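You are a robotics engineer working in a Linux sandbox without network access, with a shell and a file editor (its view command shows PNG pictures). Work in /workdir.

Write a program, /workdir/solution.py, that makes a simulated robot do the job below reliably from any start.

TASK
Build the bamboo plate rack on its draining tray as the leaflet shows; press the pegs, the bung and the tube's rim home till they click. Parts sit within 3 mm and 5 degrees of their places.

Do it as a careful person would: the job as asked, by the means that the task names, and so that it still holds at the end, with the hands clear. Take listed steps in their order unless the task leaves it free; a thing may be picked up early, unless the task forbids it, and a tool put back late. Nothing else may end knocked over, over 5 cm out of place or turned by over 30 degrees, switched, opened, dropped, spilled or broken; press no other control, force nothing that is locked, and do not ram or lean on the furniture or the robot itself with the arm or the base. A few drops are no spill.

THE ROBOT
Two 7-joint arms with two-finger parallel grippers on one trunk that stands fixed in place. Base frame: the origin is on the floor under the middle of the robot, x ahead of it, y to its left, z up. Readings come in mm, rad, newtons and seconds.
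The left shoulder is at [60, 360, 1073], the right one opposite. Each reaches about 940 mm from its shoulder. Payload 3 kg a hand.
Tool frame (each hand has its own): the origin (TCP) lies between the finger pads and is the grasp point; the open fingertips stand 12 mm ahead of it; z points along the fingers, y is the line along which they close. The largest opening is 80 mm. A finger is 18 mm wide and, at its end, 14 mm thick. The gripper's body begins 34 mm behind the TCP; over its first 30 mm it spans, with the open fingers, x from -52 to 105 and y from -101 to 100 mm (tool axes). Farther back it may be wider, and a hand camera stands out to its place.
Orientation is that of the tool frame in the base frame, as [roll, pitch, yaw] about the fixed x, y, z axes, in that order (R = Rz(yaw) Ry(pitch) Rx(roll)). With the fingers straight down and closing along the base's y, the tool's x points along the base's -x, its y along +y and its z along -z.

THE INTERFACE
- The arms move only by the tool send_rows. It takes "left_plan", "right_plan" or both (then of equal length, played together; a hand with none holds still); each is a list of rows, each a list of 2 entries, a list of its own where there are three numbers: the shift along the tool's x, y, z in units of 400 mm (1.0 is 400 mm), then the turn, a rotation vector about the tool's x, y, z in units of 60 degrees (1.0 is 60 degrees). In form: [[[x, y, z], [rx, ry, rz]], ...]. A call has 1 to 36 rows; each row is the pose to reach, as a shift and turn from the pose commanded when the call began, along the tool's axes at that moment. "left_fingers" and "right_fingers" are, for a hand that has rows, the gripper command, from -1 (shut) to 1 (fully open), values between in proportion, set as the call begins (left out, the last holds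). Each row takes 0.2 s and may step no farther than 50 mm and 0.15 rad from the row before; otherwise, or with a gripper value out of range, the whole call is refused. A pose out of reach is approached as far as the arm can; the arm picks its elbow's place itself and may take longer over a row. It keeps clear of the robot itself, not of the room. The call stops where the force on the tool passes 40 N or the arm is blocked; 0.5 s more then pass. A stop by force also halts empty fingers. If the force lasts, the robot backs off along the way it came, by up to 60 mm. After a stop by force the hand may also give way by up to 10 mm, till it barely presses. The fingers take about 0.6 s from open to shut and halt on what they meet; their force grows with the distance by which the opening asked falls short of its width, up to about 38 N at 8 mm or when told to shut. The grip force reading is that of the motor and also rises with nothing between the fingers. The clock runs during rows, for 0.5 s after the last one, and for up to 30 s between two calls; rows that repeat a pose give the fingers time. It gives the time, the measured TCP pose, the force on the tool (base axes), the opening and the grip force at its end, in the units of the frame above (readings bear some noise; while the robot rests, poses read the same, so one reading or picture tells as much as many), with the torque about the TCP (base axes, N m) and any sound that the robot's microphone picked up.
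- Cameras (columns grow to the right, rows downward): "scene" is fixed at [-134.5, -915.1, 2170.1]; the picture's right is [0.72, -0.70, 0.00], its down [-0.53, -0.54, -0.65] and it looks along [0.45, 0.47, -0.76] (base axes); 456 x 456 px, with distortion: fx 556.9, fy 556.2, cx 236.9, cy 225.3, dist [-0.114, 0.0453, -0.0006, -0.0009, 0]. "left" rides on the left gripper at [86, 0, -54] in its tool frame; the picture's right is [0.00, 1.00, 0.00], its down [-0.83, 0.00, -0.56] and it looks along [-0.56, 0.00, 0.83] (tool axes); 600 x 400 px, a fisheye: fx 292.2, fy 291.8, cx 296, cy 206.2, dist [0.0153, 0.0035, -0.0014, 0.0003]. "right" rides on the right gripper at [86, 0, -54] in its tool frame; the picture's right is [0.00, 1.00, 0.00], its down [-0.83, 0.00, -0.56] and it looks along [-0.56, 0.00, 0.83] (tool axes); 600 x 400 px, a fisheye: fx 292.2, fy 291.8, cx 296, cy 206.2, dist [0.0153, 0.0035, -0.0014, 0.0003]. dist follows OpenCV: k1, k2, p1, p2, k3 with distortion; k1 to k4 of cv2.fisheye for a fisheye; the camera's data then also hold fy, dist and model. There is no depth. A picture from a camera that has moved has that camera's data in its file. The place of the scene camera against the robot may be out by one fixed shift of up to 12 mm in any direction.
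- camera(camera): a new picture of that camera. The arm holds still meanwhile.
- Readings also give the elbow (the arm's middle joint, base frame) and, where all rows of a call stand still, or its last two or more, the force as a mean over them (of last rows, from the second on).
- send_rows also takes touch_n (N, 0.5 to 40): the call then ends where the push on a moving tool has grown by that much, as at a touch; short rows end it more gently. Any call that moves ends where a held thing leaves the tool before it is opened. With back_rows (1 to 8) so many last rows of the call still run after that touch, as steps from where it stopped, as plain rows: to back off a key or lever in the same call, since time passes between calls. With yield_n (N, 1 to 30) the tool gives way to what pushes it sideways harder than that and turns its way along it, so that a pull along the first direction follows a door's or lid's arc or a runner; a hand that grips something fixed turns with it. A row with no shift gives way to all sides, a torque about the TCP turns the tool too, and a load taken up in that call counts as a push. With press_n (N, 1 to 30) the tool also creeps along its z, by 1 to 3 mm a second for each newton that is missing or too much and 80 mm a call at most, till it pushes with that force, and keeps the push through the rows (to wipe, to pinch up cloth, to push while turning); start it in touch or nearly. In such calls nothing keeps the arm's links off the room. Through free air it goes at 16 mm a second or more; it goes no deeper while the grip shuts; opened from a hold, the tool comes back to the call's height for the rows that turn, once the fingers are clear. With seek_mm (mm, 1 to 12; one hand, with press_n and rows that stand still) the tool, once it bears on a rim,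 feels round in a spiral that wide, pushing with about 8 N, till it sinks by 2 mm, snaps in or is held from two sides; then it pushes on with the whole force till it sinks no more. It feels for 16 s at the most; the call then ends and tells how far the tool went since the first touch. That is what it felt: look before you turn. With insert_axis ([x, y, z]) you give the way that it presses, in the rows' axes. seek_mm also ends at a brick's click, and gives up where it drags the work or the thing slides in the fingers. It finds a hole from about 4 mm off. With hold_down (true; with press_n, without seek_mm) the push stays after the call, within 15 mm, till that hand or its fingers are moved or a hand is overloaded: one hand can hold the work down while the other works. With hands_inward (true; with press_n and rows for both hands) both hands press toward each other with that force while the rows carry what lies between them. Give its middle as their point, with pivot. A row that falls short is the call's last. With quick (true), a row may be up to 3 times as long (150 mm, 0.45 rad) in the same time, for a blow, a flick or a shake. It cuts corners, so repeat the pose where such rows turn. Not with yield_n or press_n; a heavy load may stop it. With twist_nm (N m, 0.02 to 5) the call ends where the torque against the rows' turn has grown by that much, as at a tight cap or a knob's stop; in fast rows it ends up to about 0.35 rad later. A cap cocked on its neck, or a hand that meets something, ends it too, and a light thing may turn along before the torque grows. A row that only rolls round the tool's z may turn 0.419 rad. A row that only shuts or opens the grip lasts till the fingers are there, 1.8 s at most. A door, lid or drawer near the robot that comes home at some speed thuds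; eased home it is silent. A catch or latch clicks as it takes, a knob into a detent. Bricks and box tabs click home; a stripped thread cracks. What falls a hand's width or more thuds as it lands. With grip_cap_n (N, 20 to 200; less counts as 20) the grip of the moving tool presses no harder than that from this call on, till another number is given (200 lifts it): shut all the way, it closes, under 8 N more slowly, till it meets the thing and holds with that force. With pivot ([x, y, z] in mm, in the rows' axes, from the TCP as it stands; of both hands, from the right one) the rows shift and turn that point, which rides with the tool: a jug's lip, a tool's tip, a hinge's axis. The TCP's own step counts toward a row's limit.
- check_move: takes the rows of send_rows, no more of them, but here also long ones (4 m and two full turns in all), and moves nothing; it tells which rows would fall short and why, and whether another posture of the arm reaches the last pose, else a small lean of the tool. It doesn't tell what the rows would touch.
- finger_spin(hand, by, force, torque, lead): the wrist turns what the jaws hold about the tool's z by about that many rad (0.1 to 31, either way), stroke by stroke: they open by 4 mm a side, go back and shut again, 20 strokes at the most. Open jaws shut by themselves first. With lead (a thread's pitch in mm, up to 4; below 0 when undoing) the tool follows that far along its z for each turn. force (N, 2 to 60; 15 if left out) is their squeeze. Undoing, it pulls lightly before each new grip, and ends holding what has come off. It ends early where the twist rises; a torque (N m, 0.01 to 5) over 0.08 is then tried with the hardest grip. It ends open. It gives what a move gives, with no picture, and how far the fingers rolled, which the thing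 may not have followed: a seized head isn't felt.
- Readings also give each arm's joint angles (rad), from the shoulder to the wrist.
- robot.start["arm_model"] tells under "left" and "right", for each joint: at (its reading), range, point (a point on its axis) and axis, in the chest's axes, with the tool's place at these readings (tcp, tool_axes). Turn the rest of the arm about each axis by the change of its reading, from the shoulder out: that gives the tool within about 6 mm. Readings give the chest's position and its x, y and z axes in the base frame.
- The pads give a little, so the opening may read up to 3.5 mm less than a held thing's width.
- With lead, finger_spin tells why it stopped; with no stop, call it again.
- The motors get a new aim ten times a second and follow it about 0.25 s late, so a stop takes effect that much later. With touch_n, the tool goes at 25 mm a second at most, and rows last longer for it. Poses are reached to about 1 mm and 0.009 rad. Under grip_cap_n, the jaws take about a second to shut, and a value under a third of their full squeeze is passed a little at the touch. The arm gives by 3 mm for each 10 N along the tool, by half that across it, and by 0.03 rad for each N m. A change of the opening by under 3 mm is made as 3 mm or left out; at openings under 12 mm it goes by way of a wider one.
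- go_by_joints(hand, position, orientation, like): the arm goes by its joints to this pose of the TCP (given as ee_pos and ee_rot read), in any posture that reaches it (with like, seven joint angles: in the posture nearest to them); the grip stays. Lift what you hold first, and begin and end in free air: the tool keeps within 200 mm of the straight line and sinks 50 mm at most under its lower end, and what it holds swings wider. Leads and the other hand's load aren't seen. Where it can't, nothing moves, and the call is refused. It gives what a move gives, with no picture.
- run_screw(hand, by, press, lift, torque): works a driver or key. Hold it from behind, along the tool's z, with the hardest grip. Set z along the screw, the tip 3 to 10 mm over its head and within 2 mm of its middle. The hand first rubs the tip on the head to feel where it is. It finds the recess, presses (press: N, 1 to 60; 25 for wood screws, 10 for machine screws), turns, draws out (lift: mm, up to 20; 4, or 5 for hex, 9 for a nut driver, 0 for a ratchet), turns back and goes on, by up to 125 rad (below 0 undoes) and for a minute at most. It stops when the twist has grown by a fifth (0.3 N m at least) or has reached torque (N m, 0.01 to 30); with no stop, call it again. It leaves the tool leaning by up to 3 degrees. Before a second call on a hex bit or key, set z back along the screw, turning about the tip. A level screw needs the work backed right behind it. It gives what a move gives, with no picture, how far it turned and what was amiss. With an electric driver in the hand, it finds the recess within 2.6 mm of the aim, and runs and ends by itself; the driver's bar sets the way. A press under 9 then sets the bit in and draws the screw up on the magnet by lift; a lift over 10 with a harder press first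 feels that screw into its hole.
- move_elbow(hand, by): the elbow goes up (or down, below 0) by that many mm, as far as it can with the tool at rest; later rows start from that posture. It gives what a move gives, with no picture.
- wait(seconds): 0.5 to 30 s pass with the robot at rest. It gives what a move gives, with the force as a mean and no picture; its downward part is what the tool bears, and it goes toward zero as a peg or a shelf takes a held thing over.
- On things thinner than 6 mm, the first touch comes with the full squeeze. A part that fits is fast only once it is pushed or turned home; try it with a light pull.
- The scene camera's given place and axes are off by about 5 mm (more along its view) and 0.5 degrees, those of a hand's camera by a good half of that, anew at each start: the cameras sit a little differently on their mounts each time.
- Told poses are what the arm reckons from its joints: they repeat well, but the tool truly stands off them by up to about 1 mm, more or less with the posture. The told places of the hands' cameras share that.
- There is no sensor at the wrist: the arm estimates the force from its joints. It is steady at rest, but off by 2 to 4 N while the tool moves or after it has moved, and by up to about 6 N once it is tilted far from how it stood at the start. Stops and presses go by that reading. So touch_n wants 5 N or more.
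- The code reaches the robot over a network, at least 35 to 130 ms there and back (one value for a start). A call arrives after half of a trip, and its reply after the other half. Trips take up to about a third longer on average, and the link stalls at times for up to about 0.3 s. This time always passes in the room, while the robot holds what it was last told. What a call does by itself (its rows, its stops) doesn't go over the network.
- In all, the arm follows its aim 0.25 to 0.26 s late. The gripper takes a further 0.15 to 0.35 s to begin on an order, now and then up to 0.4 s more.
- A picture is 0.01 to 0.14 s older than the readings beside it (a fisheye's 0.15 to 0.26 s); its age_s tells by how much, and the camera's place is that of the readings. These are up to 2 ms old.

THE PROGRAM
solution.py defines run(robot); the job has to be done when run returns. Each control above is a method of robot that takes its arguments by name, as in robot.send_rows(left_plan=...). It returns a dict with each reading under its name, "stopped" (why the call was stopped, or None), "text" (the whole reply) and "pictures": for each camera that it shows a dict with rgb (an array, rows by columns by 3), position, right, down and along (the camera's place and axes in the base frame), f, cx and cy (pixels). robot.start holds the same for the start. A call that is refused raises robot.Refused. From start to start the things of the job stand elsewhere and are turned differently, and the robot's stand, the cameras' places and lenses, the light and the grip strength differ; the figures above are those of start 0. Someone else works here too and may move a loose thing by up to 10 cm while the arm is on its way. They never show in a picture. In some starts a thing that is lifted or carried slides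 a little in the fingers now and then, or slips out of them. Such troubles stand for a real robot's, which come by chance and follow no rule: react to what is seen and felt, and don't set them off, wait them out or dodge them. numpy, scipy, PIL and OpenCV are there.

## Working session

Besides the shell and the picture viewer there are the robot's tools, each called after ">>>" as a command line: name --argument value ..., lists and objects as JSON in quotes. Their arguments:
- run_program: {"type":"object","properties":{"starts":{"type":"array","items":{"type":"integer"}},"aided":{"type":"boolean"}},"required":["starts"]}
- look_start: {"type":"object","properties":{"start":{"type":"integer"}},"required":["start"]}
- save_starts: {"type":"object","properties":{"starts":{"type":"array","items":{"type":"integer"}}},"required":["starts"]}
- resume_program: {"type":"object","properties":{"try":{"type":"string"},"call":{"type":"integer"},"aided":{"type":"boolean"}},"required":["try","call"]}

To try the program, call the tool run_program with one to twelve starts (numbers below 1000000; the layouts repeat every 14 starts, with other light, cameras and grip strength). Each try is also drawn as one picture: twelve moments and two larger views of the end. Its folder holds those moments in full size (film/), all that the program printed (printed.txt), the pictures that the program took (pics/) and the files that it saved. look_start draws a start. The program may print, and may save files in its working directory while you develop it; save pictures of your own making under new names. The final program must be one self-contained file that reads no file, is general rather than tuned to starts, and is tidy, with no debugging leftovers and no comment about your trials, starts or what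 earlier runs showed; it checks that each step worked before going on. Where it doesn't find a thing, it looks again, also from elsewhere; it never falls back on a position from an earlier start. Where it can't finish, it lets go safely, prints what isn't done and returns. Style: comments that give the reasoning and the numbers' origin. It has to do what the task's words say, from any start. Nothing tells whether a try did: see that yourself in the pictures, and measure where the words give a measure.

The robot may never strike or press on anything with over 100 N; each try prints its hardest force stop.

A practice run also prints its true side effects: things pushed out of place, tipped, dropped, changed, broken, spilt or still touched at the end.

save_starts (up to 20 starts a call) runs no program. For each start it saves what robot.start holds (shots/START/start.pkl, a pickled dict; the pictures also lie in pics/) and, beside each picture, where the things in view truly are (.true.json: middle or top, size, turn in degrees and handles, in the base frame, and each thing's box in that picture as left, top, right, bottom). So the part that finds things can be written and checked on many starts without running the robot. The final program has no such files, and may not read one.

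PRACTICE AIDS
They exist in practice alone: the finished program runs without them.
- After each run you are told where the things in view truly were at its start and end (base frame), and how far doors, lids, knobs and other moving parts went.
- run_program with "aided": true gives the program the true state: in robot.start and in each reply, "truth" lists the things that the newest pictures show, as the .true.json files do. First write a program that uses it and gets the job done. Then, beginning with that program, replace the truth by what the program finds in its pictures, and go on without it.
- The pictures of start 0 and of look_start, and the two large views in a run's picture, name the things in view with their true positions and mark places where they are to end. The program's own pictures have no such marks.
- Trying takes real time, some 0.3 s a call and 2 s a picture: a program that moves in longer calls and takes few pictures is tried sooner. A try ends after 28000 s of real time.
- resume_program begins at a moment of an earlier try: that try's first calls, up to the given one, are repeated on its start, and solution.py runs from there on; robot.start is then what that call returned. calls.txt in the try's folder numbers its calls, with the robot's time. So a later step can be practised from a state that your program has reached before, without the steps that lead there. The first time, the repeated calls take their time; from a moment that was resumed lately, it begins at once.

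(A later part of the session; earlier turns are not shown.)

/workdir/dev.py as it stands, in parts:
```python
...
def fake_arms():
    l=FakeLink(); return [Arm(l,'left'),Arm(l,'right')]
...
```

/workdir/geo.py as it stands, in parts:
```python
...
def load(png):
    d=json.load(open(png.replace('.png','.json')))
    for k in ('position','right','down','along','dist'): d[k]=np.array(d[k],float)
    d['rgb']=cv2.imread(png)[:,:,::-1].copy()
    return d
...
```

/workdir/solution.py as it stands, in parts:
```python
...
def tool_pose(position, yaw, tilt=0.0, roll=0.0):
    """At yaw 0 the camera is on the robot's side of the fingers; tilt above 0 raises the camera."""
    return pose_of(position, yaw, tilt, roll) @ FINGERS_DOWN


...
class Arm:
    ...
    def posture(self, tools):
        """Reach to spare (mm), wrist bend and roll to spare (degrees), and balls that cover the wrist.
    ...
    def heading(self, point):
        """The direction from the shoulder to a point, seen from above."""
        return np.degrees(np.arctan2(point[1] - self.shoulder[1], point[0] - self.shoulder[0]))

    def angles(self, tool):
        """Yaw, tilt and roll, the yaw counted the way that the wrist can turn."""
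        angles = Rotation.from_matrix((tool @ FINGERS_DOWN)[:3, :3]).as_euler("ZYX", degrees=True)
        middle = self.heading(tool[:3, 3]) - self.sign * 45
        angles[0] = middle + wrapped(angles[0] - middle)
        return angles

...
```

>>> run_program --starts '[71,72,73,74,75,76,77,78,79,80]'

```text
start 71: the program ran to its end; ended at 967 s after 428 calls; force stops 0; side effects: none; picture: runs/047_start71/film.png
truly, at the start (base frame, mm): draining tray middle [749.0, -100.0, 751.0], turned -88.0 degrees; rack foot middle [597.0, 28.0, 752.0], turned -105.0 degrees; rack rail middle [793.0, 184.0, 751.0], turned -8.0 degrees; rack foot middle [735.0, 126.0, 752.0], turned 2.0 degrees; rack rail middle [888.0, 377.0, 751.0], turned -147.0 degrees; drain sieve middle [562.0, -290.0, 744.0], turned -8.0 degrees; chopstick tube middle [705.0, -525.0, 792.0], turned -17.0 degrees; rack peg middle [684.0, -311.0, 784.0], turned -95.0 degrees; rack peg middle [728.0, -315.0, 784.0], turned -95.0 degrees; rack peg middle [772.0, -318.0, 784.0], turned -95.0 degrees; rack peg middle [816.0, -322.0, 784.0], turned -95.0 degrees; rack peg middle [860.0, -326.0, 784.0], turned -95.0 degrees; rack peg middle [681.0, -355.0, 784.0], turned -95.0 degrees; rack peg middle [725.0, -359.0, 784.0], turned -95.0 degrees; rack peg middle [769.0, -362.0, 784.0], turned -95.0 degrees; rack peg middle [812.0, -366.0, 784.0], turned -95.0 degrees
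truly, at the end (base frame, mm): draining tray middle [752.0, -100.0, 751.0], turned -88.0 degrees; rack foot middle [754.0, -159.0, 756.0], turned -178.0 degrees; rack rail middle [789.0, -62.0, 765.0], turned -88.0 degrees; rack foot middle [747.0, 33.0, 756.0], turned 2.0 degrees; rack rail middle [712.0, -64.0, 765.0], turned 92.0 degrees; drain sieve middle [791.0, -221.0, 748.0], turned -8.0 degrees; chopstick tube middle [791.0, -220.0, 805.0], turned -22.0 degrees; rack peg middle [786.0, 10.0, 804.0], turned -58.0 degrees; rack peg middle [787.0, -26.0, 804.0], turned -103.0 degrees; rack peg middle [713.0, -63.0, 804.0], turned -88.0 degrees; rack peg middle [711.0, -28.0, 804.0], turned -103.0 degrees; rack peg middle [791.0, -134.0, 804.0], turned 62.0 degrees; rack peg middle [715.0, -136.0, 804.0], turned -87.0 degrees; rack peg middle [714.0, -100.0, 804.0], turned -88.0 degrees; rack peg middle [788.0, -61.0, 804.0], turned -103.0 degrees; rack peg middle [790.0, -97.0, 804.0], turned -103.0 degrees
The rack is built.

start 72: the program ran to its end; ended at 1010 s after 454 calls; force stops 0; side effects: none; picture: runs/047_start72/film.png
truly, at the start (base frame, mm): draining tray middle [762.0, -68.0, 751.0], turned -91.0 degrees; rack foot middle [601.0, 42.0, 752.0], turned -105.0 degrees; rack rail middle [754.0, 314.0, 751.0], turned 0.0 degrees; rack foot middle [833.0, 207.0, 752.0], turned 55.0 degrees; rack rail middle [731.0, 464.0, 751.0], turned -19.0 degrees; drain sieve middle [580.0, -150.0, 744.0], turned 30.0 degrees; chopstick tube middle [629.0, -369.0, 792.0], turned -37.0 degrees; rack peg middle [740.0, -285.0, 784.0], turned -91.0 degrees; rack peg middle [784.0, -285.0, 784.0], turned -91.0 degrees; rack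 peg middle [828.0, -286.0, 784.0], turned -91.0 degrees; rack peg middle [872.0, -287.0, 784.0], turned -91.0 degrees; rack peg middle [916.0, -287.0, 784.0], turned -91.0 degrees; rack peg middle [739.0, -328.0, 784.0], turned -91.0 degrees; rack peg middle [783.0, -329.0, 784.0], turned -91.0 degrees; rack peg middle [827.0, -330.0, 784.0], turned -91.0 degrees; rack peg middle [871.0, -331.0, 784.0], turned -91.0 degrees
truly, at the end (base frame, mm): draining tray middle [766.0, -67.0, 751.0], turned -91.0 degrees; rack foot middle [767.0, 67.0, 756.0], turned 179.0 degrees; rack rail middle [727.0, -29.0, 765.0], turned -91.0 degrees; rack foot middle [765.0, -125.0, 756.0], turned -1.0 degrees; rack rail middle [804.0, -30.0, 765.0], turned -91.0 degrees; drain sieve middle [799.0, -189.0, 748.0], turned 29.0 degrees; chopstick tube middle [799.0, -189.0, 805.0], turned -37.0 degrees; rack peg middle [804.0, 42.0, 804.0], turned -46.0 degrees; rack peg middle [804.0, 6.0, 804.0], turned -31.0 degrees; rack peg middle [804.0, -30.0, 804.0], turned -46.0 degrees; rack peg middle [803.0, -66.0, 804.0], turned -121.0 degrees; rack peg middle [803.0, -102.0, 804.0], turned 44.0 degrees; rack peg middle [728.0, 44.0, 804.0], turned -91.0 degrees; rack peg middle [728.0, 7.0, 804.0], turned -106.0 degrees; rack peg middle [727.0, -28.0, 804.0], turned -106.0 degrees; rack peg middle [727.0, -65.0, 804.0], turned 44.0 degrees
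The rack is built.

start 73: the program ran to its end; ended at 992 s after 419 calls; force stops 0; side effects: none; picture: runs/047_start73/film.png
truly, at the start (base frame, mm): draining tray middle [761.0, -61.0, 751.0], turned -87.0 degrees; rack foot middle [853.0, 146.0, 752.0], turned -173.0 degrees; rack rail middle [821.0, 428.0, 751.0], turned 162.0 degrees; rack foot middle [707.0, 293.0, 752.0], turned 1.0 degrees; rack rail middle [921.0, 244.0, 751.0], turned 11.0 degrees; drain sieve middle [638.0, -488.0, 744.0], turned 161.0 degrees; chopstick tube middle [882.0, -451.0, 792.0], turned -58.0 degrees; rack peg middle [649.0, -273.0, 784.0], turned -106.0 degrees; rack peg middle [691.0, -286.0, 784.0], turned -106.0 degrees; rack peg middle [734.0, -298.0, 784.0], turned -106.0 degrees; rack peg middle [776.0, -311.0, 784.0], turned -106.0 degrees; rack peg middle [818.0, -323.0, 784.0], turned -106.0 degrees; rack peg middle [637.0, -316.0, 784.0], turned -106.0 degrees; rack peg middle [679.0, -328.0, 784.0], turned -106.0 degrees; rack peg middle [721.0, -341.0, 784.0], turned -106.0 degrees; rack peg middle [763.0, -353.0, 784.0], turned -106.0 degrees
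truly, at the end (base frame, mm): draining tray middle [761.0, -60.0, 751.0], turned -88.0 degrees; rack foot middle [762.0, -118.0, 756.0], turned -178.0 degrees; rack rail middle [796.0, -20.0, 765.0], turned 92.0 degrees; rack foot middle [755.0, 74.0, 756.0], turned 2.0 degrees; rack rail middle [720.0, -24.0, 765.0], turned -88.0 degrees; drain sieve middle [800.0, -180.0, 748.0], turned 162.0 degrees; chopstick tube middle [800.0, -181.0, 805.0], turned -56.0 degrees; rack peg middle [799.0, -92.0, 804.0], turned -58.0 degrees; rack peg middle [798.0, -56.0, 804.0], turned -103.0 degrees; rack peg middle [720.0, -23.0, 804.0], turned -102.0 degrees; rack peg middle [722.0, -59.0, 804.0], turned -102.0 degrees; rack peg middle [723.0, -95.0, 804.0], turned -102.0 degrees; rack peg middle [717.0, 48.0, 804.0], turned -104.0 degrees; rack peg middle [719.0, 13.0, 804.0], turned -103.0 degrees; rack peg middle [796.0, -20.0, 804.0], turned 166.0 degrees; rack peg middle [795.0, 16.0, 804.0], turned 151.0 degrees
The rack is built.

start 74: the program ran to its end; ended at 1109 s after 471 calls; force stops 0; side effects: none; picture: runs/047_start74/film.png
truly, at the start (base frame, mm): draining tray middle [763.0, -51.0, 751.0], turned -179.0 degrees; rack foot middle [832.0, 93.0, 752.0], turned -3.0 degrees; rack rail middle [760.0, 245.0, 751.0], turned 0.0 degrees; rack foot middle [609.0, 151.0, 752.0], turned 151.0 degrees; rack rail middle [711.0, 373.0, 751.0], turned 135.0 degrees; drain sieve middle [583.0, -537.0, 744.0], turned -25.0 degrees; chopstick tube middle [892.0, -231.0, 792.0], turned -20.0 degrees; rack peg middle [717.0, -385.0, 784.0], turned -68.0 degrees; rack peg middle [758.0, -368.0, 784.0], turned -68.0 degrees; rack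 peg middle [799.0, -352.0, 784.0], turned -68.0 degrees; rack peg middle [839.0, -335.0, 784.0], turned -68.0 degrees; rack peg middle [880.0, -318.0, 784.0], turned -68.0 degrees; rack peg middle [734.0, -426.0, 784.0], turned -68.0 degrees; rack peg middle [775.0, -409.0, 784.0], turned -68.0 degrees; rack peg middle [816.0, -392.0, 784.0], turned -68.0 degrees; rack peg middle [856.0, -376.0, 784.0], turned -68.0 degrees
truly, at the end (base frame, mm): draining tray middle [721.0, -63.0, 751.0], turned -179.0 degrees; rack foot middle [663.0, -64.0, 756.0], turned 92.0 degrees; rack rail middle [757.0, -24.0, 765.0], turned 2.0 degrees; rack foot middle [855.0, -59.0, 756.0], turned -88.0 degrees; rack rail middle [760.0, -99.0, 765.0], turned 1.0 degrees; chopstick tube middle [600.0, -101.0, 805.0], turned -19.0 degrees; rack peg middle [688.0, -101.0, 804.0], turned -73.0 degrees; rack peg middle [722.0, -24.0, 804.0], turned -74.0 degrees; rack peg middle [757.0, -23.0, 804.0], turned -74.0 degrees; rack peg middle [796.0, -98.0, 804.0], turned -103.0 degrees; rack peg middle [829.0, -22.0, 804.0], turned -74.0 degrees; rack peg middle [685.0, -25.0, 804.0], turned -58.0 degrees; rack peg middle [724.0, -100.0, 804.0], turned -73.0 degrees; rack peg middle [760.0, -99.0, 804.0], turned -73.0 degrees; rack peg middle [793.0, -22.0, 804.0], turned -29.0 degrees; rack peg middle [832.0, -97.0, 804.0], turned -44.0 degrees
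The rack is built.

start 75: the program ran to its end; ended at 920 s after 402 calls; force stops 0; side effects: none; picture: runs/047_start75/film.png
truly, at the start (base frame, mm): draining tray middle [701.0, 44.0, 751.0], turned -97.0 degrees; rack foot middle [713.0, 278.0, 752.0], turned 1.0 degrees; rack rail middle [898.0, 141.0, 751.0], turned 104.0 degrees; rack foot middle [829.0, 367.0, 752.0], turned 19.0 degrees; rack rail middle [671.0, 472.0, 751.0], turned 68.0 degrees; drain sieve middle [564.0, -224.0, 744.0], turned 99.0 degrees; chopstick tube middle [744.0, -371.0, 792.0], turned 99.0 degrees; rack peg middle [664.0, -192.0, 784.0], turned -96.0 degrees; rack peg middle [707.0, -196.0, 784.0], turned -96.0 degrees; rack peg middle [751.0, -201.0, 784.0], turned -96.0 degrees; rack peg middle [795.0, -205.0, 784.0], turned -96.0 degrees; rack peg middle [839.0, -210.0, 784.0], turned -96.0 degrees; rack peg middle [659.0, -236.0, 784.0], turned -96.0 degrees; rack peg middle [703.0, -240.0, 784.0], turned -96.0 degrees; rack peg middle [747.0, -245.0, 784.0], turned -96.0 degrees; rack peg middle [791.0, -249.0, 784.0], turned -96.0 degrees
truly, at the end (base frame, mm): draining tray middle [704.0, 41.0, 751.0], turned -97.0 degrees; rack foot middle [719.0, 174.0, 756.0], turned -7.0 degrees; rack rail middle [669.0, 83.0, 765.0], turned -97.0 degrees; rack foot middle [696.0, -17.0, 756.0], turned -7.0 degrees; rack rail middle [745.0, 74.0, 765.0], turned 83.0 degrees; chopstick tube middle [722.0, -84.0, 805.0], turned 100.0 degrees; rack peg middle [737.0, 3.0, 804.0], turned -65.0 degrees; rack peg middle [741.0, 39.0, 804.0], turned -97.0 degrees; rack peg middle [745.0, 74.0, 804.0], turned 53.0 degrees; rack peg middle [750.0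, 110.0, 804.0], turned -52.0 degrees; rack peg middle [661.0, 11.0, 804.0], turned -113.0 degrees; rack peg middle [678.0, 154.0, 804.0], turned -97.0 degrees; rack peg middle [674.0, 119.0, 804.0], turned -113.0 degrees; rack peg middle [670.0, 83.0, 804.0], turned -82.0 degrees; rack peg middle [665.0, 47.0, 804.0], turned -97.0 degrees; rack peg middle [754.0, 145.0, 804.0], turned -66.0 degrees
The rack is built.

start 76: the program ran to its end; ended at 1068 s after 461 calls; force stops 0; side effects: none; picture: runs/047_start76/film.png
truly, at the start (base frame, mm): draining tray middle [717.0, 95.0, 751.0], turned 15.0 degrees; rack foot middle [692.0, 317.0, 752.0], turned -13.0 degrees; rack rail middle [704.0, 440.0, 751.0], turned -4.0 degrees; rack foot middle [891.0, 282.0, 752.0], turned 21.0 degrees; rack rail middle [790.0, 563.0, 751.0], turned 30.0 degrees; drain sieve middle [742.0, -355.0, 744.0], turned 59.0 degrees; chopstick tube middle [579.0, -156.0, 792.0], turned 121.0 degrees; rack peg middle [681.0, -88.0, 784.0], turned -92.0 degrees; rack peg middle [725.0, -89.0, 784.0], turned -92.0 degrees; rack peg middle [769.0, -90.0, 784.0], turned -92.0 degrees; rack peg middle [813.0, -92.0, 784.0], turned -92.0 degrees; rack peg middle [857.0, -93.0, 784.0], turned -92.0 degrees; rack peg middle [680.0, -132.0, 784.0], turned -92.0 degrees; rack peg middle [724.0, -133.0, 784.0], turned -92.0 degrees; rack peg middle [768.0, -134.0, 784.0], turned -92.0 degrees; rack peg middle [812.0, -136.0, 784.0], turned -92.0 degrees
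truly, at the end (base frame, mm): draining tray middle [718.0, 95.0, 751.0], turned 15.0 degrees; rack foot middle [588.0, 60.0, 756.0], turned -75.0 degrees; rack rail middle [690.0, 47.0, 765.0], turned 15.0 degrees; rack foot middle [773.0, 109.0, 756.0], turned -75.0 degrees; rack rail middle [671.0, 121.0, 765.0], turned 15.0 degrees; drain sieve middle [589.0, 334.0, 744.0], turned 58.0 degrees; chopstick tube middle [579.0, -156.0, 792.0], turned 121.0 degrees; rack peg middle [601.0, 103.0, 804.0], turned -91.0 degrees; rack peg middle [656.0, 38.0, 804.0], turned -90.0 degrees; rack peg middle [690.0, 47.0, 804.0], turned -90.0 degrees; rack peg middle [706.0, 130.0, 804.0], turned -75.0 degrees; rack peg middle [760.0, 65.0, 804.0], turned -90.0 degrees; rack peg middle [620.0, 29.0, 804.0], turned -45.0 degrees; rack peg middle [636.0, 112.0, 804.0], turned -91.0 degrees; rack peg middle [672.0, 122.0, 804.0], turned -89.0 degrees; rack peg middle [725.0, 56.0, 804.0], turned -91.0 degrees
Not finished: the arm fell short of its way.
Still to be fitted: 1 x tube, 1 x rim, 1 x sieve

start 77: the program ran to its end; ended at 1170 s after 515 calls; force stops 0; side effects: none; picture: runs/047_start77/film.png
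truly, at the start (base frame, mm): draining tray middle [788.0, -101.0, 751.0], turned -80.0 degrees; rack foot middle [735.0, 116.0, 752.0], turned 1.0 degrees; rack rail middle [760.0, 245.0, 751.0], turned 0.0 degrees; rack foot middle [669.0, 165.0, 752.0], turned -177.0 degrees; rack rail middle [781.0, 371.0, 751.0], turned 30.0 degrees; drain sieve middle [631.0, -367.0, 744.0], turned 140.0 degrees; chopstick tube middle [576.0, -459.0, 792.0], turned -38.0 degrees; rack peg middle [735.0, -370.0, 784.0], turned -81.0 degrees; rack peg middle [778.0, -363.0, 784.0], turned -81.0 degrees; rack peg middle [822.0, -356.0, 784.0], turned -81.0 degrees; rack peg middle [865.0, -349.0, 784.0], turned -81.0 degrees; rack peg middle [908.0, -342.0, 784.0], turned -81.0 degrees; rack peg middle [742.0, -413.0, 784.0], turned -81.0 degrees; rack peg middle [785.0, -406.0, 784.0], turned -81.0 degrees; rack peg middle [829.0, -399.0, 784.0], turned -81.0 degrees; rack peg middle [872.0, -392.0, 784.0], turned -81.0 degrees
truly, at the end (base frame, mm): draining tray middle [770.0, -101.0, 751.0], turned -80.0 degrees; rack foot middle [747.0, 30.0, 756.0], turned 10.0 degrees; rack rail middle [725.0, -71.0, 765.0], turned -80.0 degrees; rack foot middle [779.0, -159.0, 756.0], turned -170.0 degrees; rack rail middle [800.0, -58.0, 765.0], turned 100.0 degrees; drain sieve middle [825.0, -216.0, 748.0], turned 134.0 degrees; chopstick tube middle [824.0, -216.0, 805.0], turned -41.0 degrees; rack peg middle [812.0, -129.0, 804.0], turned -66.0 degrees; rack peg middle [806.0, -94.0, 804.0], turned -80.0 degrees; rack peg middle [800.0, -58.0, 804.0], turned -111.0 degrees; rack peg middle [794.0, -23.0, 804.0], turned -111.0 degrees; rack peg middle [788.0, 13.0, 804.0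], turned -81.0 degrees; rack peg middle [713.0, 0.0, 804.0], turned -80.0 degrees; rack peg middle [719.0, -36.0, 804.0], turned -96.0 degrees; rack peg middle [725.0, -71.0, 804.0], turned -66.0 degrees; rack peg middle [731.0, -106.0, 804.0], turned 70.0 degrees
The rack is built.

start 78: the program ran to its end; ended at 900 s after 390 calls; force stops 0; side effects: none; picture: runs/047_start78/film.png
truly, at the start (base frame, mm): draining tray middle [758.0, 36.0, 751.0], turned -91.0 degrees; rack foot middle [849.0, 274.0, 752.0], turned -6.0 degrees; rack rail middle [786.0, 376.0, 751.0], turned 1.0 degrees; rack foot middle [650.0, 332.0, 752.0], turned -4.0 degrees; rack rail middle [703.0, 469.0, 751.0], turned 17.0 degrees; drain sieve middle [699.0, -350.0, 744.0], turned -119.0 degrees; chopstick tube middle [819.0, -418.0, 792.0], turned 54.0 degrees; rack peg middle [672.0, -173.0, 784.0], turned -90.0 degrees; rack peg middle [716.0, -173.0, 784.0], turned -90.0 degrees; rack peg middle [760.0, -173.0, 784.0], turned -90.0 degrees; rack peg middle [804.0, -173.0, 784.0], turned -90.0 degrees; rack peg middle [848.0, -173.0, 784.0], turned -90.0 degrees; rack peg middle [672.0, -217.0, 784.0], turned -90.0 degrees; rack peg middle [716.0, -217.0, 784.0], turned -90.0 degrees; rack peg middle [760.0, -217.0, 784.0], turned -90.0 degrees; rack peg middle [804.0, -217.0, 784.0], turned -90.0 degrees
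truly, at the end (base frame, mm): draining tray middle [760.0, 34.0, 751.0], turned -91.0 degrees; rack foot middle [758.0, -24.0, 756.0], turned -1.0 degrees; rack rail middle [798.0, 72.0, 765.0], turned -91.0 degrees; rack foot middle [763.0, 168.0, 756.0], turned -1.0 degrees; rack rail middle [722.0, 74.0, 765.0], turned -91.0 degrees; chopstick tube middle [791.0, -89.0, 805.0], turned 52.0 degrees; rack peg middle [800.0, 144.0, 804.0], turned -76.0 degrees; rack peg middle [799.0, 108.0, 804.0], turned -1.0 degrees; rack peg middle [798.0, 72.0, 804.0], turned -2.0 degrees; rack peg middle [797.0, 36.0, 804.0], turned -46.0 degrees; rack peg middle [797.0, 0.0, 804.0], turned -46.0 degrees; rack peg middle [724.0, 146.0, 804.0], turned -77.0 degrees; rack peg middle [723.0, 109.0, 804.0], turned -2.0 degrees; rack peg middle [722.0, 74.0, 804.0], turned -76.0 degrees; rack peg middle [722.0, 38.0, 804.0], turned -76.0 degrees; rack peg middle [721.0, 2.0, 804.0], turned -106.0 degrees
The rack is built.

start 79: the program ran to its end; ended at 964 s after 408 calls; force stops 0; side effects: none; picture: runs/047_start79/film.png
truly, at the start (base frame, mm): draining tray middle [744.0, -44.0, 751.0], turned 99.0 degrees; rack foot middle [699.0, 420.0, 752.0], turned 114.0 degrees; rack rail middle [678.0, 245.0, 751.0], turned 0.0 degrees; rack foot middle [829.0, 173.0, 752.0], turned 2.0 degrees; rack rail middle [762.0, 289.0, 751.0], turned 3.0 degrees; drain sieve middle [570.0, -227.0, 744.0], turned -149.0 degrees; chopstick tube middle [929.0, -390.0, 792.0], turned -138.0 degrees; rack peg middle [631.0, -323.0, 784.0], turned -97.0 degrees; rack peg middle [675.0, -328.0, 784.0], turned -97.0 degrees; rack peg middle [718.0, -334.0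, 784.0], turned -97.0 degrees; rack peg middle [762.0, -340.0, 784.0], turned -97.0 degrees; rack peg middle [806.0, -345.0, 784.0], turned -97.0 degrees; rack peg middle [625.0, -366.0, 784.0], turned -97.0 degrees; rack peg middle [669.0, -372.0, 784.0], turned -97.0 degrees; rack peg middle [713.0, -378.0, 784.0], turned -97.0 degrees; rack peg middle [756.0, -383.0, 784.0], turned -97.0 degrees
truly, at the end (base frame, mm): draining tray middle [746.0, -44.0, 751.0], turned 98.0 degrees; rack foot middle [737.0, 14.0, 756.0], turned -172.0 degrees; rack rail middle [713.0, -87.0, 765.0], turned -82.0 degrees; rack foot middle [765.0, -176.0, 756.0], turned 8.0 degrees; rack rail middle [788.0, -75.0, 765.0], turned -82.0 degrees; drain sieve middle [695.0, 72.0, 748.0], turned -156.0 degrees; chopstick tube middle [695.0, 72.0, 805.0], turned -145.0 degrees; rack peg middle [778.0, -4.0, 804.0], turned -97.0 degrees; rack peg middle [783.0, -40.0, 804.0], turned -97.0 degrees; rack peg middle [788.0, -75.0, 804.0], turned -97.0 degrees; rack peg middle [794.0, -111.0, 804.0], turned -97.0 degrees; rack peg middle [799.0, -146.0, 804.0], turned -96.0 degrees; rack peg middle [703.0, -16.0, 804.0], turned -97.0 degrees; rack peg middle [708.0, -51.0, 804.0], turned -97.0 degrees; rack peg middle [713.0, -87.0, 804.0], turned -96.0 degrees; rack peg middle [719.0, -123.0, 804.0], turned -97.0 degrees
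The rack is built.

start 80: the program ran to its end; ended at 1044 s after 459 calls; force stops 0; side effects: none; picture: runs/047_start80/film.png
truly, at the start (base frame, mm): draining tray middle [788.0, 2.0, 751.0], turned -78.0 degrees; rack foot middle [774.0, 240.0, 752.0], turned 3.0 degrees; rack rail middle [690.0, 491.0, 751.0], turned -17.0 degrees; rack foot middle [615.0, 227.0, 752.0], turned -80.0 degrees; rack rail middle [820.0, 343.0, 751.0], turned 170.0 degrees; drain sieve middle [603.0, -461.0, 744.0], turned 57.0 degrees; chopstick tube middle [844.0, -416.0, 792.0], turned -60.0 degrees; rack peg middle [636.0, -227.0, 784.0], turned -92.0 degrees; rack peg middle [680.0, -228.0, 784.0], turned -92.0 degrees; rack peg middle [724.0, -230.0, 784.0], turned -92.0 degrees; rack peg middle [768.0, -231.0, 784.0], turned -92.0 degrees; rack peg middle [812.0, -232.0, 784.0], turned -92.0 degrees; rack peg middle [635.0, -271.0, 784.0], turned -92.0 degrees; rack peg middle [679.0, -272.0, 784.0], turned -92.0 degrees; rack peg middle [723.0, -274.0, 784.0], turned -92.0 degrees; rack peg middle [767.0, -275.0, 784.0], turned -92.0 degrees
truly, at the end (base frame, mm): draining tray middle [755.0, 1.0, 751.0], turned -78.0 degrees; rack foot middle [726.0, 132.0, 756.0], turned 12.0 degrees; rack rail middle [783.0, 46.0, 765.0], turned -78.0 degrees; rack foot middle [767.0, -56.0, 756.0], turned -168.0 degrees; rack rail middle [709.0, 30.0, 765.0], turned 102.0 degrees; drain sieve middle [815.0, -111.0, 748.0], turned 69.0 degrees; chopstick tube middle [814.0, -111.0, 805.0], turned -63.0 degrees; rack peg middle [768.0, 116.0, 804.0], turned -63.0 degrees; rack peg middle [776.0, 81.0, 804.0], turned 12.0 degrees; rack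 peg middle [783.0, 46.0, 804.0], turned -3.0 degrees; rack peg middle [791.0, 11.0, 804.0], turned -3.0 degrees; rack peg middle [799.0, -25.0, 804.0], turned -78.0 degrees; rack peg middle [724.0, -41.0, 804.0], turned -92.0 degrees; rack peg middle [716.0, -6.0, 804.0], turned -93.0 degrees; rack peg middle [709.0, 30.0, 804.0], turned -92.0 degrees; rack peg middle [701.0, 65.0, 804.0], turned -93.0 degrees
The rack is built.
```

```bash
cd /workdir && ./st 047 | sed -E 's/ poke-?[01]\.[0-9]+//g; s/ \([0-9. ]+\)//g' | cut -c1-1200
```

```text
047_start71 buR 8.1 8.2 3.1 !24 | foL 0.6 | foR 0.6 | raL 0.5 | raL 0.2 | pe*1 | peR 11.7 10.3 ~0.90 !15 | peR 18.2 11.9 5.0 !15 | pe*1 | peR 11.9 11.0 ~5.02 !15 | peR 12.1 -0.3 | pe*3 | peR 12.1 6.3 !24 | pe*1 | siR 1.2 | tuR <tube is not where it was> {[ 720.39 -591.84 792.5 ] [-0. 0. 1.] pic392} | tuR 0.5 | riR 1.7 !24
047_start72 buR <tube is not where it was> {[ 638.78 -462.09 792.5 ] [-0. -0. 1.] pic41} | buR 9.6 9.3 6.9 9.2 9.0 8.0 9.5 9.2 8.4 9.7 7.5 7.7 9.2 8.9 7.0 7.7 7.8 9.2 6.8 9.4 9.3 2.9 !24 | foL 0.4 | foL 0.6 | raL 0.3 | raL 0.6 | pe*10 | siR -0.3 | tuR 0.1 | riR 1.8 !24
047_start73 buR 7.4 2.1 !24 | foL 0.6 | foL 0.4 | raL 0.8 | raL 0.9 | peR 11.9 -0.0 | pe*10 | siR 1.0 | tuR 0.4 | riR 1.8 !24
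047_start74 pull left [-45.4  -12.16   0.  ] [-40.   -93.5   19.35] | buR 2.5 !24 | foR 2.4 0.3 | foL 0.5 | raL 0.8 | raL 0.4 | peR 11.9 -0.3 | pe*5 | peR 12.1 10.2 ~-0.60 | peR 12.1 10.5 ~4.72 !15 | peR <tray is not where it was> down0.49 {[722.6 -61.34 751.25] [0. 0. 1.] pic336} | pe*1 | peR 11.6 10.9 ~4.70 !15 | pe*2 | siR 3.0 2.1 0.2 | tuR 0.5 | riR 1.2 !24
047_start75 buL 2.2 !24 | foL 0.4 | foL 0.6 | raL 0.6 | raL 0.8 | peL 12.2 -0.2 | peL 12.1 10.1 ~1.20 !15 | peR 12.2 10.7 ~4.89 !15 | pe*8 | siR 0.9 | tuR 0.4 | riR 1.7 !24
047_start76 buR>rest down-0.87 | buL 2.5 !24 | foL 0.3 | foL 1.7 poke6.14 ~0.24 | raL 0.8 | raL 0.5 | peL 11.9 -0.0 | pe*3 | peR 12.0 10.2 ~1.91 !15 | pe*1 | peL 11.9 -0.1 | peL 17.8 12.0 4.7 !15 | pe*2 | peR 12.0 10.8 ~4.71 !15 | pe*1 | siR>rest down-0.46 | siL <sieve is not where it was> <arm fell short of its way> <arm fell short of its way> <arm fell short of its way> <arm fell short of its way> <arm fell short of its way> <arm fell short of its way> CRASH
047_start77 buR 2.5 !24 | foL 0.2 | foR 0.7 poke6.34 ~6.14 poke6.04 <foot does not sit right> {[ 808.29 -163.24 758.53] [ 0.04 -0.04 1. ] pic105} | foR SLID-10.01 6.0 5.9 5.7 6.0 5.7 6.0 SLID-9.7 5.8 6.1 5.8 5.9 5.9 5.9 5.9 5.8 SLID-9.99 5.8 5.7 5.8 3.6 5.5 5.6 -0.2 | raL>rest down-0.03 | raR 0.8 PULL | raL 0.4 | peR 12.4 -0.5 | pe*4 | peR 11.7 10.6 ~0.80 !15 | pe*5 | siR 0.2 | tuR 0.6 | riR 2.2 !24
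047_start78 buR 3.0 !24 | foL 0.1 | foL 1.0 poke6.02 ~0.42 | raL 0.3 | raL 0.6 | pe*6 | peL 12.0 10.4 ~0.50 !15 | pe*3 | siR -0.6 | tuR 0.5 | riR 2.0 !24
047_start79 buR 2.7 !24 | foL 0.2 | foL 0.4 | raL -0.3 | raL <rail is not where it was> {[797.82 228.97 751.01] [-0. -0. 1.] pic139} | raL 0.2 | pe*6 | peR 12.2 10.5 ~4.81 !24 | pe*3 | siR -0.4 | tuR 0.8 | riR 2.0 !24
047_start80 pull left [-32.   0.   0.] [-90.  -93.5  17. ] | buR 7.3 7.7 7.5 8.6 7.5 9.0 7.2 7.5 2.5 !24 | foL 3.6 3.9 3.9 0.4 | foL 0.6 | raL 0.5 | raL 0.2 | pe*1 | peL 12.2 10.9 ~4.81 !15 | pe*2 | peR 11.8 10.9 ~5.19 !15 | peR 12.1 0.0 | pe*5 | siR -0.6 | tuR 0.4 <tube does not sit right> {[ 814.58 -112.22 805.01] [-0. -0. 1.] pic438} | riR 1.7 !24
```

```bash
cd /workdir && ./lg 047_start76 260 | grep -v view | awk '/plan sieve/{f=1} f' | cut -c1-260 | head -70; cat src/d_arm.py
```

```text
plan sieve right 2.17 [165. 20. 0.] [165. 20. 0.] [0. 0. 18.35] [580. 240. 744.5] [0. 0. 1.] False
 fits sieve ((1.00 56.46))
refit sieve True ([0.39 -1. -0. ] [0. -0. -0.]) pic392
gripped 52.30 ([0.31 -0.53 0.17] [0.06 -0. -0.09])
 fits sieve ((0.68 40.17))
held sieve 0.68 ([-0.47 -0.25 -0.26] [-0.02 -0.06 -0. ]) pic399
 #400 t922.9 send r n19 {'touch_n': 6} p[580.9 241.1 758.1] F[-0.6 0.8 1.1] q3=-0.14 gap52.3 row 15: TOUCH
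down sieve -0.46 ([-0.04 0.41 -0.46] [-0.07 -0.05 -0.02])
plan sieve left 0.11 [-135. 20. 0.] [-135.58 19.99 -0. ] [0. 0. 18.35] [826.05 156.73 747.99] [-0. -0. 1.] True
 fits sieve ((0.00 53.64) (0.00 53.64))
refit sieve False ([0. 0. 0.] [0. 0. 0.]) pic407
TROUBLE the sieve is not where it was
 #413 t954.0 send l n8 {'fingers': 1.0} p[432.1 254.6 909.3] F[1.4 -1.4 2.4] q3=-1.09 gap80.0 left hand out of reach, approached as far as the arm can: row 5 (row 5: joint 4, 7 at its end (1 is at the shoulder); short by 19.0 mm and 0.035 rad)
TROUBLE the arm fell short of its way
 #414 t955.0 send l n6 p[434.3 254.6 923.1] F[1.2 -0.9 -0.6] q3=-0.68 gap80.0 left hand out of reach, approached as far as the arm can: row 1 (row 1: joint 4, 7 at its end (1 is at the shoulder); short by 7.0 mm and 0.0 rad)
 #422 t975.1 send l n8 {'fingers': 1.0} p[431.9 254.4 910.1] F[1.8 -0.8 -0.4] q3=-1.06 gap80.0 left hand out of reach, approached as far as the arm can: row 5 (row 5: joint 4, 7 at its end (1 is at the shoulder); short by 19.0 mm and 0.035 rad)
TROUBLE the arm fell short of its way
 #423 t976.0 send l n6 p[433.5 254.5 923.3] F[1.8 -0.8 -2.4] q3=-0.67 gap80.0 left hand out of reach, approached as far as the arm can: row 1 (row 1: joint 4, 7 at its end (1 is at the shoulder); short by 7.0 mm and 0.0 rad)
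 #431 t996.0 send l n8 {'fingers': 1.0} p[433. 254.6 909.9] F[2.6 0. -1.2] q3=-1.08 gap80.0 left hand out of reach, approached as far as the arm can: row 5 (row 5: joint 4, 7 at its end (1 is at the shoulder); short by 19.0 mm and 0.035 rad)
TROUBLE the arm fell short of its way
 #432 t996.9 send l n6 p[434.7 253.5 923.6] F[2.2 -0.4 -0.4] q3=-0.72 gap80.0 left hand out of reach, approached as far as the arm can: row 1 (row 1: joint 4, 7 at its end (1 is at the shoulder); short by 7.0 mm and 0.0 rad)
 #440 t1017.3 send l n8 {'fingers': 1.0} p[432.8 254.8 909.6] F[1.8 -0.1 -1. ] q3=-1.07 gap80.0 left hand out of reach, approached as far as the arm can: row 5 (row 5: joint 4, 7 at its end (1 is at the shoulder); short by 19.0 mm and 0.035 rad)
TROUBLE the arm fell short of its way
 #441 t1018.2 send l n6 p[433.6 254.9 923.3] F[2.1 -1.9 -1.4] q3=-0.72 gap80.0 left hand out of reach, approached as far as the arm can: row 1 (row 1: joint 4, 7 at its end (1 is at the shoulder); short by 7.0 mm and 0.0 rad)
 #449 t1038.5 send l n8 {'fingers': 1.0} p[432.8 254.1 910.5] F[1.5 -0.7 0.5] q3=-1.06 gap80.0 left hand out of reach, approached as far as the arm can: row 5 (row 5: joint 4, 7 at its end (1 is at the shoulder); short by 19.0 mm and 0.035 rad)
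TROUBLE the arm fell short of its way
 #450 t1039.3 send l n6 p[433.5 253.5 923.9] F[2.9 0.1 0.8] q3=-0.72 gap80.0 left hand out of reach, approached as far as the arm can: row 1 (row 1: joint 4, 7 at its end (1 is at the shoulder); short by 7.0 mm and 0.0 rad)
 #458 t1059.5 send l n8 {'fingers': 1.0} p[431.9 254.2 910.3] F[3. 0.7 0.7] q3=-1.06 gap80.0 left hand out of reach, approached as far as the arm can: row 5 (row 5: joint 4, 7 at its end (1 is at the shoulder); short by 19.0 mm and 0.035 rad)
TROUBLE the arm fell short of its way
Traceback (most recent call last):
 File "solution.py", line 2354, in run
 job.build()
 ~~~~~~~~~^^
 File "solution.py", line 2332, in build
 self.mount("sieve", self.tray)
 ~~~~~~~~~~^^^^^^^^^^^^^^^^^^^^
 File "solution.py", line 2278, in mount
 parts.append(self.install(Thing(kind, base.pose @ local @ pose_of(yaw=yaw), parent=base), self.loose(kind)))
 ~~~~~~~~~~~~^^^^^^^^^^^^^^^^^^^^^^^^^^^^^^^^^^^^^^^^^^^^^^^^^^^^^^^^^^^^^^^^^^^^^^^^^^^^^^^^^^
 File "solution.py", line 2238, in install
 if doubtful and self.sort_out(doubtful, seat):
 ~~~~~~~~~~~~~^^^^^^^^^^^^^^^^
 File "solution.py", line 2221, in sort_out
 self.find_again(doubtful)
 ~~~~~~~~~~~~~~~^^^^^^^^^^
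 File "solution.py", line 1913, in find_again
 pictures = self.look_round(centre)
 File "solution.py", line 1892, in look_round
 File "solution.py", line 1766, in travel
 self.go(arm, way, opening=opening, settle=2)
 ~~~~~~~^^^^^^^^^^^^^^^^^^^^^^^^^^^^^^^^^^^^^
 File "solution.py", line 1787, in go
 raise Trouble("the arm fell short of its way")
<run_path>.Trouble: the arm fell short of its way

 #459 t1060.7 send l n6 p[432.4 254.7 930.3] F[0.4 0.1 0.2] q3=-0.57 gap80.0 left hand out of reach, approached as far as the arm can: row 2 (row 2: joint 4, 7 at its end (1 is at the shoulder); short by 20.0 mm and 0.035 rad)


# ----------------------------------------------------------------------------
# The arms: reach, the room that a hand takes up, and moves.
# ----------------------------------------------------------------------------

FINGERS_DOWN = pose_of(pitch=180.0)
# Link lengths from arm_model: upper arm, forearm, and the wrist's offsets across and along the tool.
UPPER_ARM, FOREARM, WRIST_ACROSS, WRIST_ALONG = 326.6, 392.7, 88.0, 207.0
WRIST_RADIUS = 62.0  # of the balls that cover the wrist and the forearm
FULL_OPENING = 80.0


class Trouble(Exception):
    """A step did not work. It may name a thing that is to be looked for because of it."""

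    def __init__(self, what, thing=None):
        super().__init__(what)
        self.thing = thing


def tool_pose(position, yaw, tilt=0.0, roll=0.0):
    """At yaw 0 the camera is on the robot's side of the fingers; tilt above 0 raises the camera."""
    return pose_of(position, yaw, tilt, roll) @ FINGERS_DOWN


@functools.cache
def hand_points(gap, play=0.0):
    """Points on the hand (tool frame), measured in pictures by the other hand; the fingers may open by play more."""
    def block(xs, ys, zs, step):
        axes = [np.linspace(*ends, int(np.ceil(abs(ends[1] - ends[0]) / step)) + 1) for ends in (xs, ys, zs)]
        return np.stack(np.meshgrid(*axes), axis=-1).reshape(-1, 3)

    # The body's front, the box on its back, and the camera.
    parts = [block(both(19), both(92), (-34, -34), 12), block(both(26), both(102), (-48, -48), 14),
             block((-52, -28), both(16), (-43, -88), 16), block((80, 112), both(14), (-66, -78), 12),
             block((88, 100), both(14), (-47, -47), 10)]
    for sign in (-1, 1):
        parts.append(block((sign * 26, sign * 26), both(100), (-64, -100), 18))
        parts.append(block((sign * 31, sign * 31), both(95), (-122, -122), 18))
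        inner, outer = gap / 2, (gap + play) / 2
        for half, ys, zs, step in ((9, (0, 14), (-6, 4), 10), (9, (0, 14), (12, 12), 3),
                                   (9.5, (10, 20), (-18, -18), 8), (10, (8, 26), (-29, -29), 10)):
            parts.append(block(both(half), (sign * (inner + ys[0]), sign * (outer + ys[1])), zs, step))
    return np.vstack(parts)


class Arm:
    def __init__(self, link, side):
        self.link, self.side = link, side
        self.sign = 1 if side == "left" else -1
        model, start = link.robot.start["arm_model"][side], link.robot.start
        self.shoulder = np.array(start["chest position"]) + np.array(model["point"][0]) @ np.array(start["chest axes"])
        self.mount, self.last_picture = Mount(), None
        self.aim = self.tool  # the commanded pose, which rows start from
        self.failures = []  # tool poses at which taking or placing the present part did not work
        self.fell_short = False

    def reading(self, name):
        return self.link.reply[f"{self.side}_{name}"]

    @property
    def tool(self):
        roll, pitch, yaw = np.degrees(self.reading("ee_rot"))
        return pose_of(self.reading("ee_pos"), yaw, pitch, roll)

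    pose = tool  # a held thing rides on the tool

    @property
    def gap(self):
        return self.reading("finger_gap")

    @contextlib.contextmanager
    def trying(self, tool):
        """Remember this tool pose as a failure, unless all goes well."""
        self.failures.append(tool)
        yield tool
        self.failures.pop()

    def posture(self, tools):
        """Reach to spare (mm), wrist bend and roll to spare (degrees), and balls that cover the wrist.

        The arm is taken to lie in the plane of the shoulder and the tool's axis, where it reaches farthest.
        """
        axis, offset = tools[..., :3, 2], tools[..., :3, 3] - self.shoulder
        along = np.sum(offset * axis, axis=-1, keepdims=True)
        outward = unit(offset - along * axis)
        across = np.sum(offset * outward, axis=-1, keepdims=True)
        span = np.hypot(along - WRIST_ALONG, across - WRIST_ACROSS)
        at_wrist = np.arccos(np.clip((span ** 2 + FOREARM ** 2 - UPPER_ARM ** 2) / (2 * span * FOREARM), -1, 1))
        # The forearm's axis passes 12 degrees off the line from the elbow to the wrist.
        bend = np.arctan2(across - WRIST_ACROSS, along - WRIST_ALONG) - at_wrist - np.radians(12)
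        roll = np.degrees(np.arctan2(np.sum(outward * tools[..., :3, 1], axis=-1),
                                     -np.sum(outward * tools[..., :3, 0], axis=-1)))
        # The last joint turns from -119 to 209 degrees (mirrored on the left); the one before bends to -33.
        roll_spare = 164 - np.abs(wrapped(self.sign * roll - 45))
        tip, forearm = tools[..., :3, 3], np.cos(bend) * axis + np.sin(bend) * outward
        wrist, hinge = tip - WRIST_ALONG * axis - WRIST_ACROSS * outward, np.cross(axis, outward)
        balls = np.stack([tip - 140 * axis, tip - WRIST_ALONG * axis, wrist - 50 * hinge, wrist + 50 * hinge,
                          wrist - 90 * forearm, wrist - 180 * forearm], axis=-2)
        return (UPPER_ARM + FOREARM - span)[..., 0], np.degrees(bend[..., 0]) + 33, roll_spare, balls

    def heading(self, point):
        """The direction from the shoulder to a point, seen from above."""
        return np.degrees(np.arctan2(point[1] - self.shoulder[1], point[0] - self.shoulder[0]))

    def angles(self, tool):
        """Yaw, tilt and roll, the yaw counted the way that the wrist can turn."""
        angles = Rotation.from_matrix((tool @ FINGERS_DOWN)[:3, :3]).as_euler("ZYX", degrees=True)
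        middle = self.heading(tool[:3, 3]) - self.sign * 45
        angles[0] = middle + wrapped(angles[0] - middle)
        return angles

    def within_reach(self, tool, spare=12.0):
        """The pose, drawn toward the shoulder or pushed from it as far as reach and the wrist's bend demand."""
        inward = unit((self.shoulder - tool[:3, 3]) * [1, 1, 0])
        for _ in range(100):
            reach, bend, _, _ = self.posture(tool)
            if reach >= spare and bend >= 6:
                break
            tool = shifted(tool, 2 * inward if reach < spare else -2 * inward)
        return tool

    def line(self, start, end, step=40.0):
        """Poses on a straight way, close enough for rows."""
        first, last = (np.r_[tool[:3, 3], self.angles(tool)] for tool in (start, end))
        count = max(1, int(np.ceil(max(np.linalg.norm((last - first)[:3]) / step,
                                       np.linalg.norm((last - first)[3:]) / 7.5))))
        return [tool_pose(values[:3], *values[3:]) for values in np.linspace(first, last, count + 1)[1:]]

    def through(self, poses, step):
        return [tool for pair in zip(poses, poses[1:]) for tool in self.line(*pair, step)]

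    def rows(self, way):
        """Poses as rows: shifts in units of 400 mm and turns in units of 60 degrees, in the tool's axes."""
        twists = [to_twist(inverse(self.aim) @ tool) for tool in way]
        return [[list(twist[:3] / 400), list(twist[3:] / (np.pi / 3))] for twist in twists]

    def follow(self, way, opening=None, settle=0, **options):
        """Send the poses, 20 a call so that no call turns by half a turn; returns why it stopped, if it did."""
        way = list(way) + [way[-1]] * settle
        if opening is not None:
            options[f"{self.side}_fingers"] = float(np.clip(2 * opening / FULL_OPENING - 1, -1, 1))
        for first in range(0, len(way), 20):
            part = way[first:first + 20]
            step = to_twist(inverse(self.aim) @ part[0])
            if np.linalg.norm(step[:3]) > 49 or np.linalg.norm(step[3:]) > 0.148:
                self.fell_short = True
                return "the arm fell short of its way"
            stopped = self.link.call("send_rows", **{f"{self.side}_plan": self.rows(part)}, **options)["stopped"]
            # The commanded pose is never told. Readings scatter about it by 0.3 mm, so they only nudge
            # its estimate, unless a stop or a press has put it somewhere else.
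            miss = to_twist(inverse(part[-1]) @ self.tool)
            near = not stopped and np.linalg.norm(miss[:3]) < 1.5 and np.linalg.norm(miss[3:]) < 0.012
            self.aim = part[-1] @ from_twist(0.3 * miss) if near else self.tool
            if stopped:
                return stopped
        return None

    def set_fingers(self, opening):
        return self.follow([self.aim], opening, settle=4)

    @property
    def twisted(self):
        """Whether the upper arm or the forearm has rolled so far out of the arm's plane that joints meet their ends."""
        joints = self.reading("joint angles")
        return self.fell_short or abs(joints[2]) > 0.8 or abs(joints[4]) > 2.4

    def untwist(self, tool):
        """By the joints to the posture in that plane, for a tool that points down at yaw 0 in free air."""
        heading = float(-self.sign * np.radians(self.heading(tool[:3, 3])))
        self.link.call("go_by_joints", hand=self.side, position=list(tool[:3, 3]), orientation=[np.pi, 0, np.pi],
                       like=[heading, 0.3, 0, 1.9, 0, 1.0, heading])
        self.aim, self.fell_short = self.tool, False

    def picture(self):
        data = self.link.call("camera", camera=self.side)["pictures"][self.side]
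        self.last_picture = Picture(data, self.tool, self.gap, self.mount)
        return self.last_picture


class Link:
    """The robot, with its latest readings."""

    def __init__(self, robot):
        self.robot, self.reply = robot, dict(robot.start)
        self.clicks = 0

    def call(self, name, **arguments):
        try:
            reply = getattr(self.robot, name)(**arguments)
        except self.robot.Refused as refusal:
            raise Trouble(f"{name} was refused ({refusal})") from refusal
        self.reply.update(reply)
        self.clicks += sum(line.startswith("heard") and ("snap" in line or "click" in line)
                           for line in reply["text"].splitlines())
        return reply
```

```bash
cd /workdir && cat > tmp/t_b.py <<'E'
import pickle
from dev import *
import solution as S
st=pickle.load(open('shots/15/start.pkl','rb')) if __import__('os').path.exists('shots/15/start.pkl') else None
m=st['arm_model']['left']
print(np.round(m['range'],2).tolist())
arms=fake_arms()
a=arms[0]
for spot in [(420,240,910),(432,254,910),(440,240,910),(460,240,910),(510,120,910),(510,360,910),(400,0,910),(556,-29,910)]:
    v=S.tool_pose(spot,a.heading(spot)+180,34)
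    r=a.posture(v)
    print(spot,'span',round(S.UPPER_ARM+S.FOREARM-r[0]),'bend',round(r[1]),'roll',round(r[2]), a.angles(v).round())
E
./py tmp/t_b.py; ./lg 047_start76 200 | grep -n "#40[89]\|#41[0-9]" | cut -c1-150;  grep "#40[89] \|#41[0-9] \|#42[01] " runs/047_start76/log.txt | cut -c1-150
```

```text
[[-2.86, 2.86], [-1.73, 1.73], [-2.86, 2.86], [0.1, 3.04], [-2.86, 2.86], [-0.58, 3.12], [-3.65, 2.08]]
(420, 240, 910) span 195 bend 9 roll 29 [-198.   34.    0.]
(432, 254, 910) span 202 bend 9 roll 29 [-196.   34.    0.]
(440, 240, 910) span 214 bend 10 roll 29 [-198.   34.    0.]
(460, 240, 910) span 232 bend 11 roll 29 [-197.   34.    0.]
(510, 120, 910) span 324 bend 17 roll 29 [-208.   34.    0.]
(510, 360, 910) span 264 bend 13 roll 29 [-180.   34.    0.]
(400, 0, 910) span 309 bend 16 roll 29 [-227.   34.    0.]
(556, -29, 910) span 444 bend 26 roll 29 [-218.   34.    0.]
462: #413 t954.0 send l n8 {'fingers': 1.0} p[432.1 254.6 909.3] F[1.4 -1.4 2.4] q3=-1.09 gap80.0 left hand out of reach, approached as far as the arm
464: #414 t955.0 send l n6 p[434.3 254.6 923.1] F[1.2 -0.9 -0.6] q3=-0.68 gap80.0 left hand out of reach, approached as far as the arm can: row 1 (row
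   #408 t943.7 send l n4  p[579.2 240.6 848.1] F[ 2.1  0.3 -0.1] q3=0.14 gap67.9 
   #409 t949.3 send l n20 {'fingers': 1.0} p[590.3 240.  910.1] F[ 1.6 -0.6 -0.6] q3=-0.18 gap80.0 
   #411 t951.5 send l n8 {'fingers': 1.0} p[510.1 359.9 910.2] F[ 2.1 -1.3 -0.4] q3=-0.45 gap80.0 
   #413 t954.0 send l n8 {'fingers': 1.0} p[432.1 254.6 909.3] F[ 1.4 -1.4  2.4] q3=-1.09 gap80.0 left hand out of reach, approached as far as the arm
   #414 t955.0 send l n6  p[434.3 254.6 923.1] F[ 1.2 -0.9 -0.6] q3=-0.68 gap80.0 left hand out of reach, approached as far as the arm can: row 1 (row
   #415 t957.5 send l n9  p[660.  499.2 989.8] F[ 2.9 -0.1  1.8] q3=-1.89 gap80.0 
   #416 t962.4 go_b l n0 {'hand': 'left'} p[659.7 500.2 989.5] F[ 1.  -0.6  0.4] q3=-0.01 gap80.0 
   #417 t967.0 send l n20 {'fingers': 1.0} p[611.7 320.2 935. ] F[1.4 0.  0.9] q3=0.33 gap80.0 
   #418 t971.1 send l n16 {'fingers': 1.0} p[589.7 240.4 910.7] F[ 1.6 -0.4 -1.1] q3=-0.47 gap80.0 
   #420 t973.4 send l n8 {'fingers': 1.0} p[510.  359.6 910.3] F[ 1.1 -0.8  0.2] q3=-1.22 gap80.0 
```

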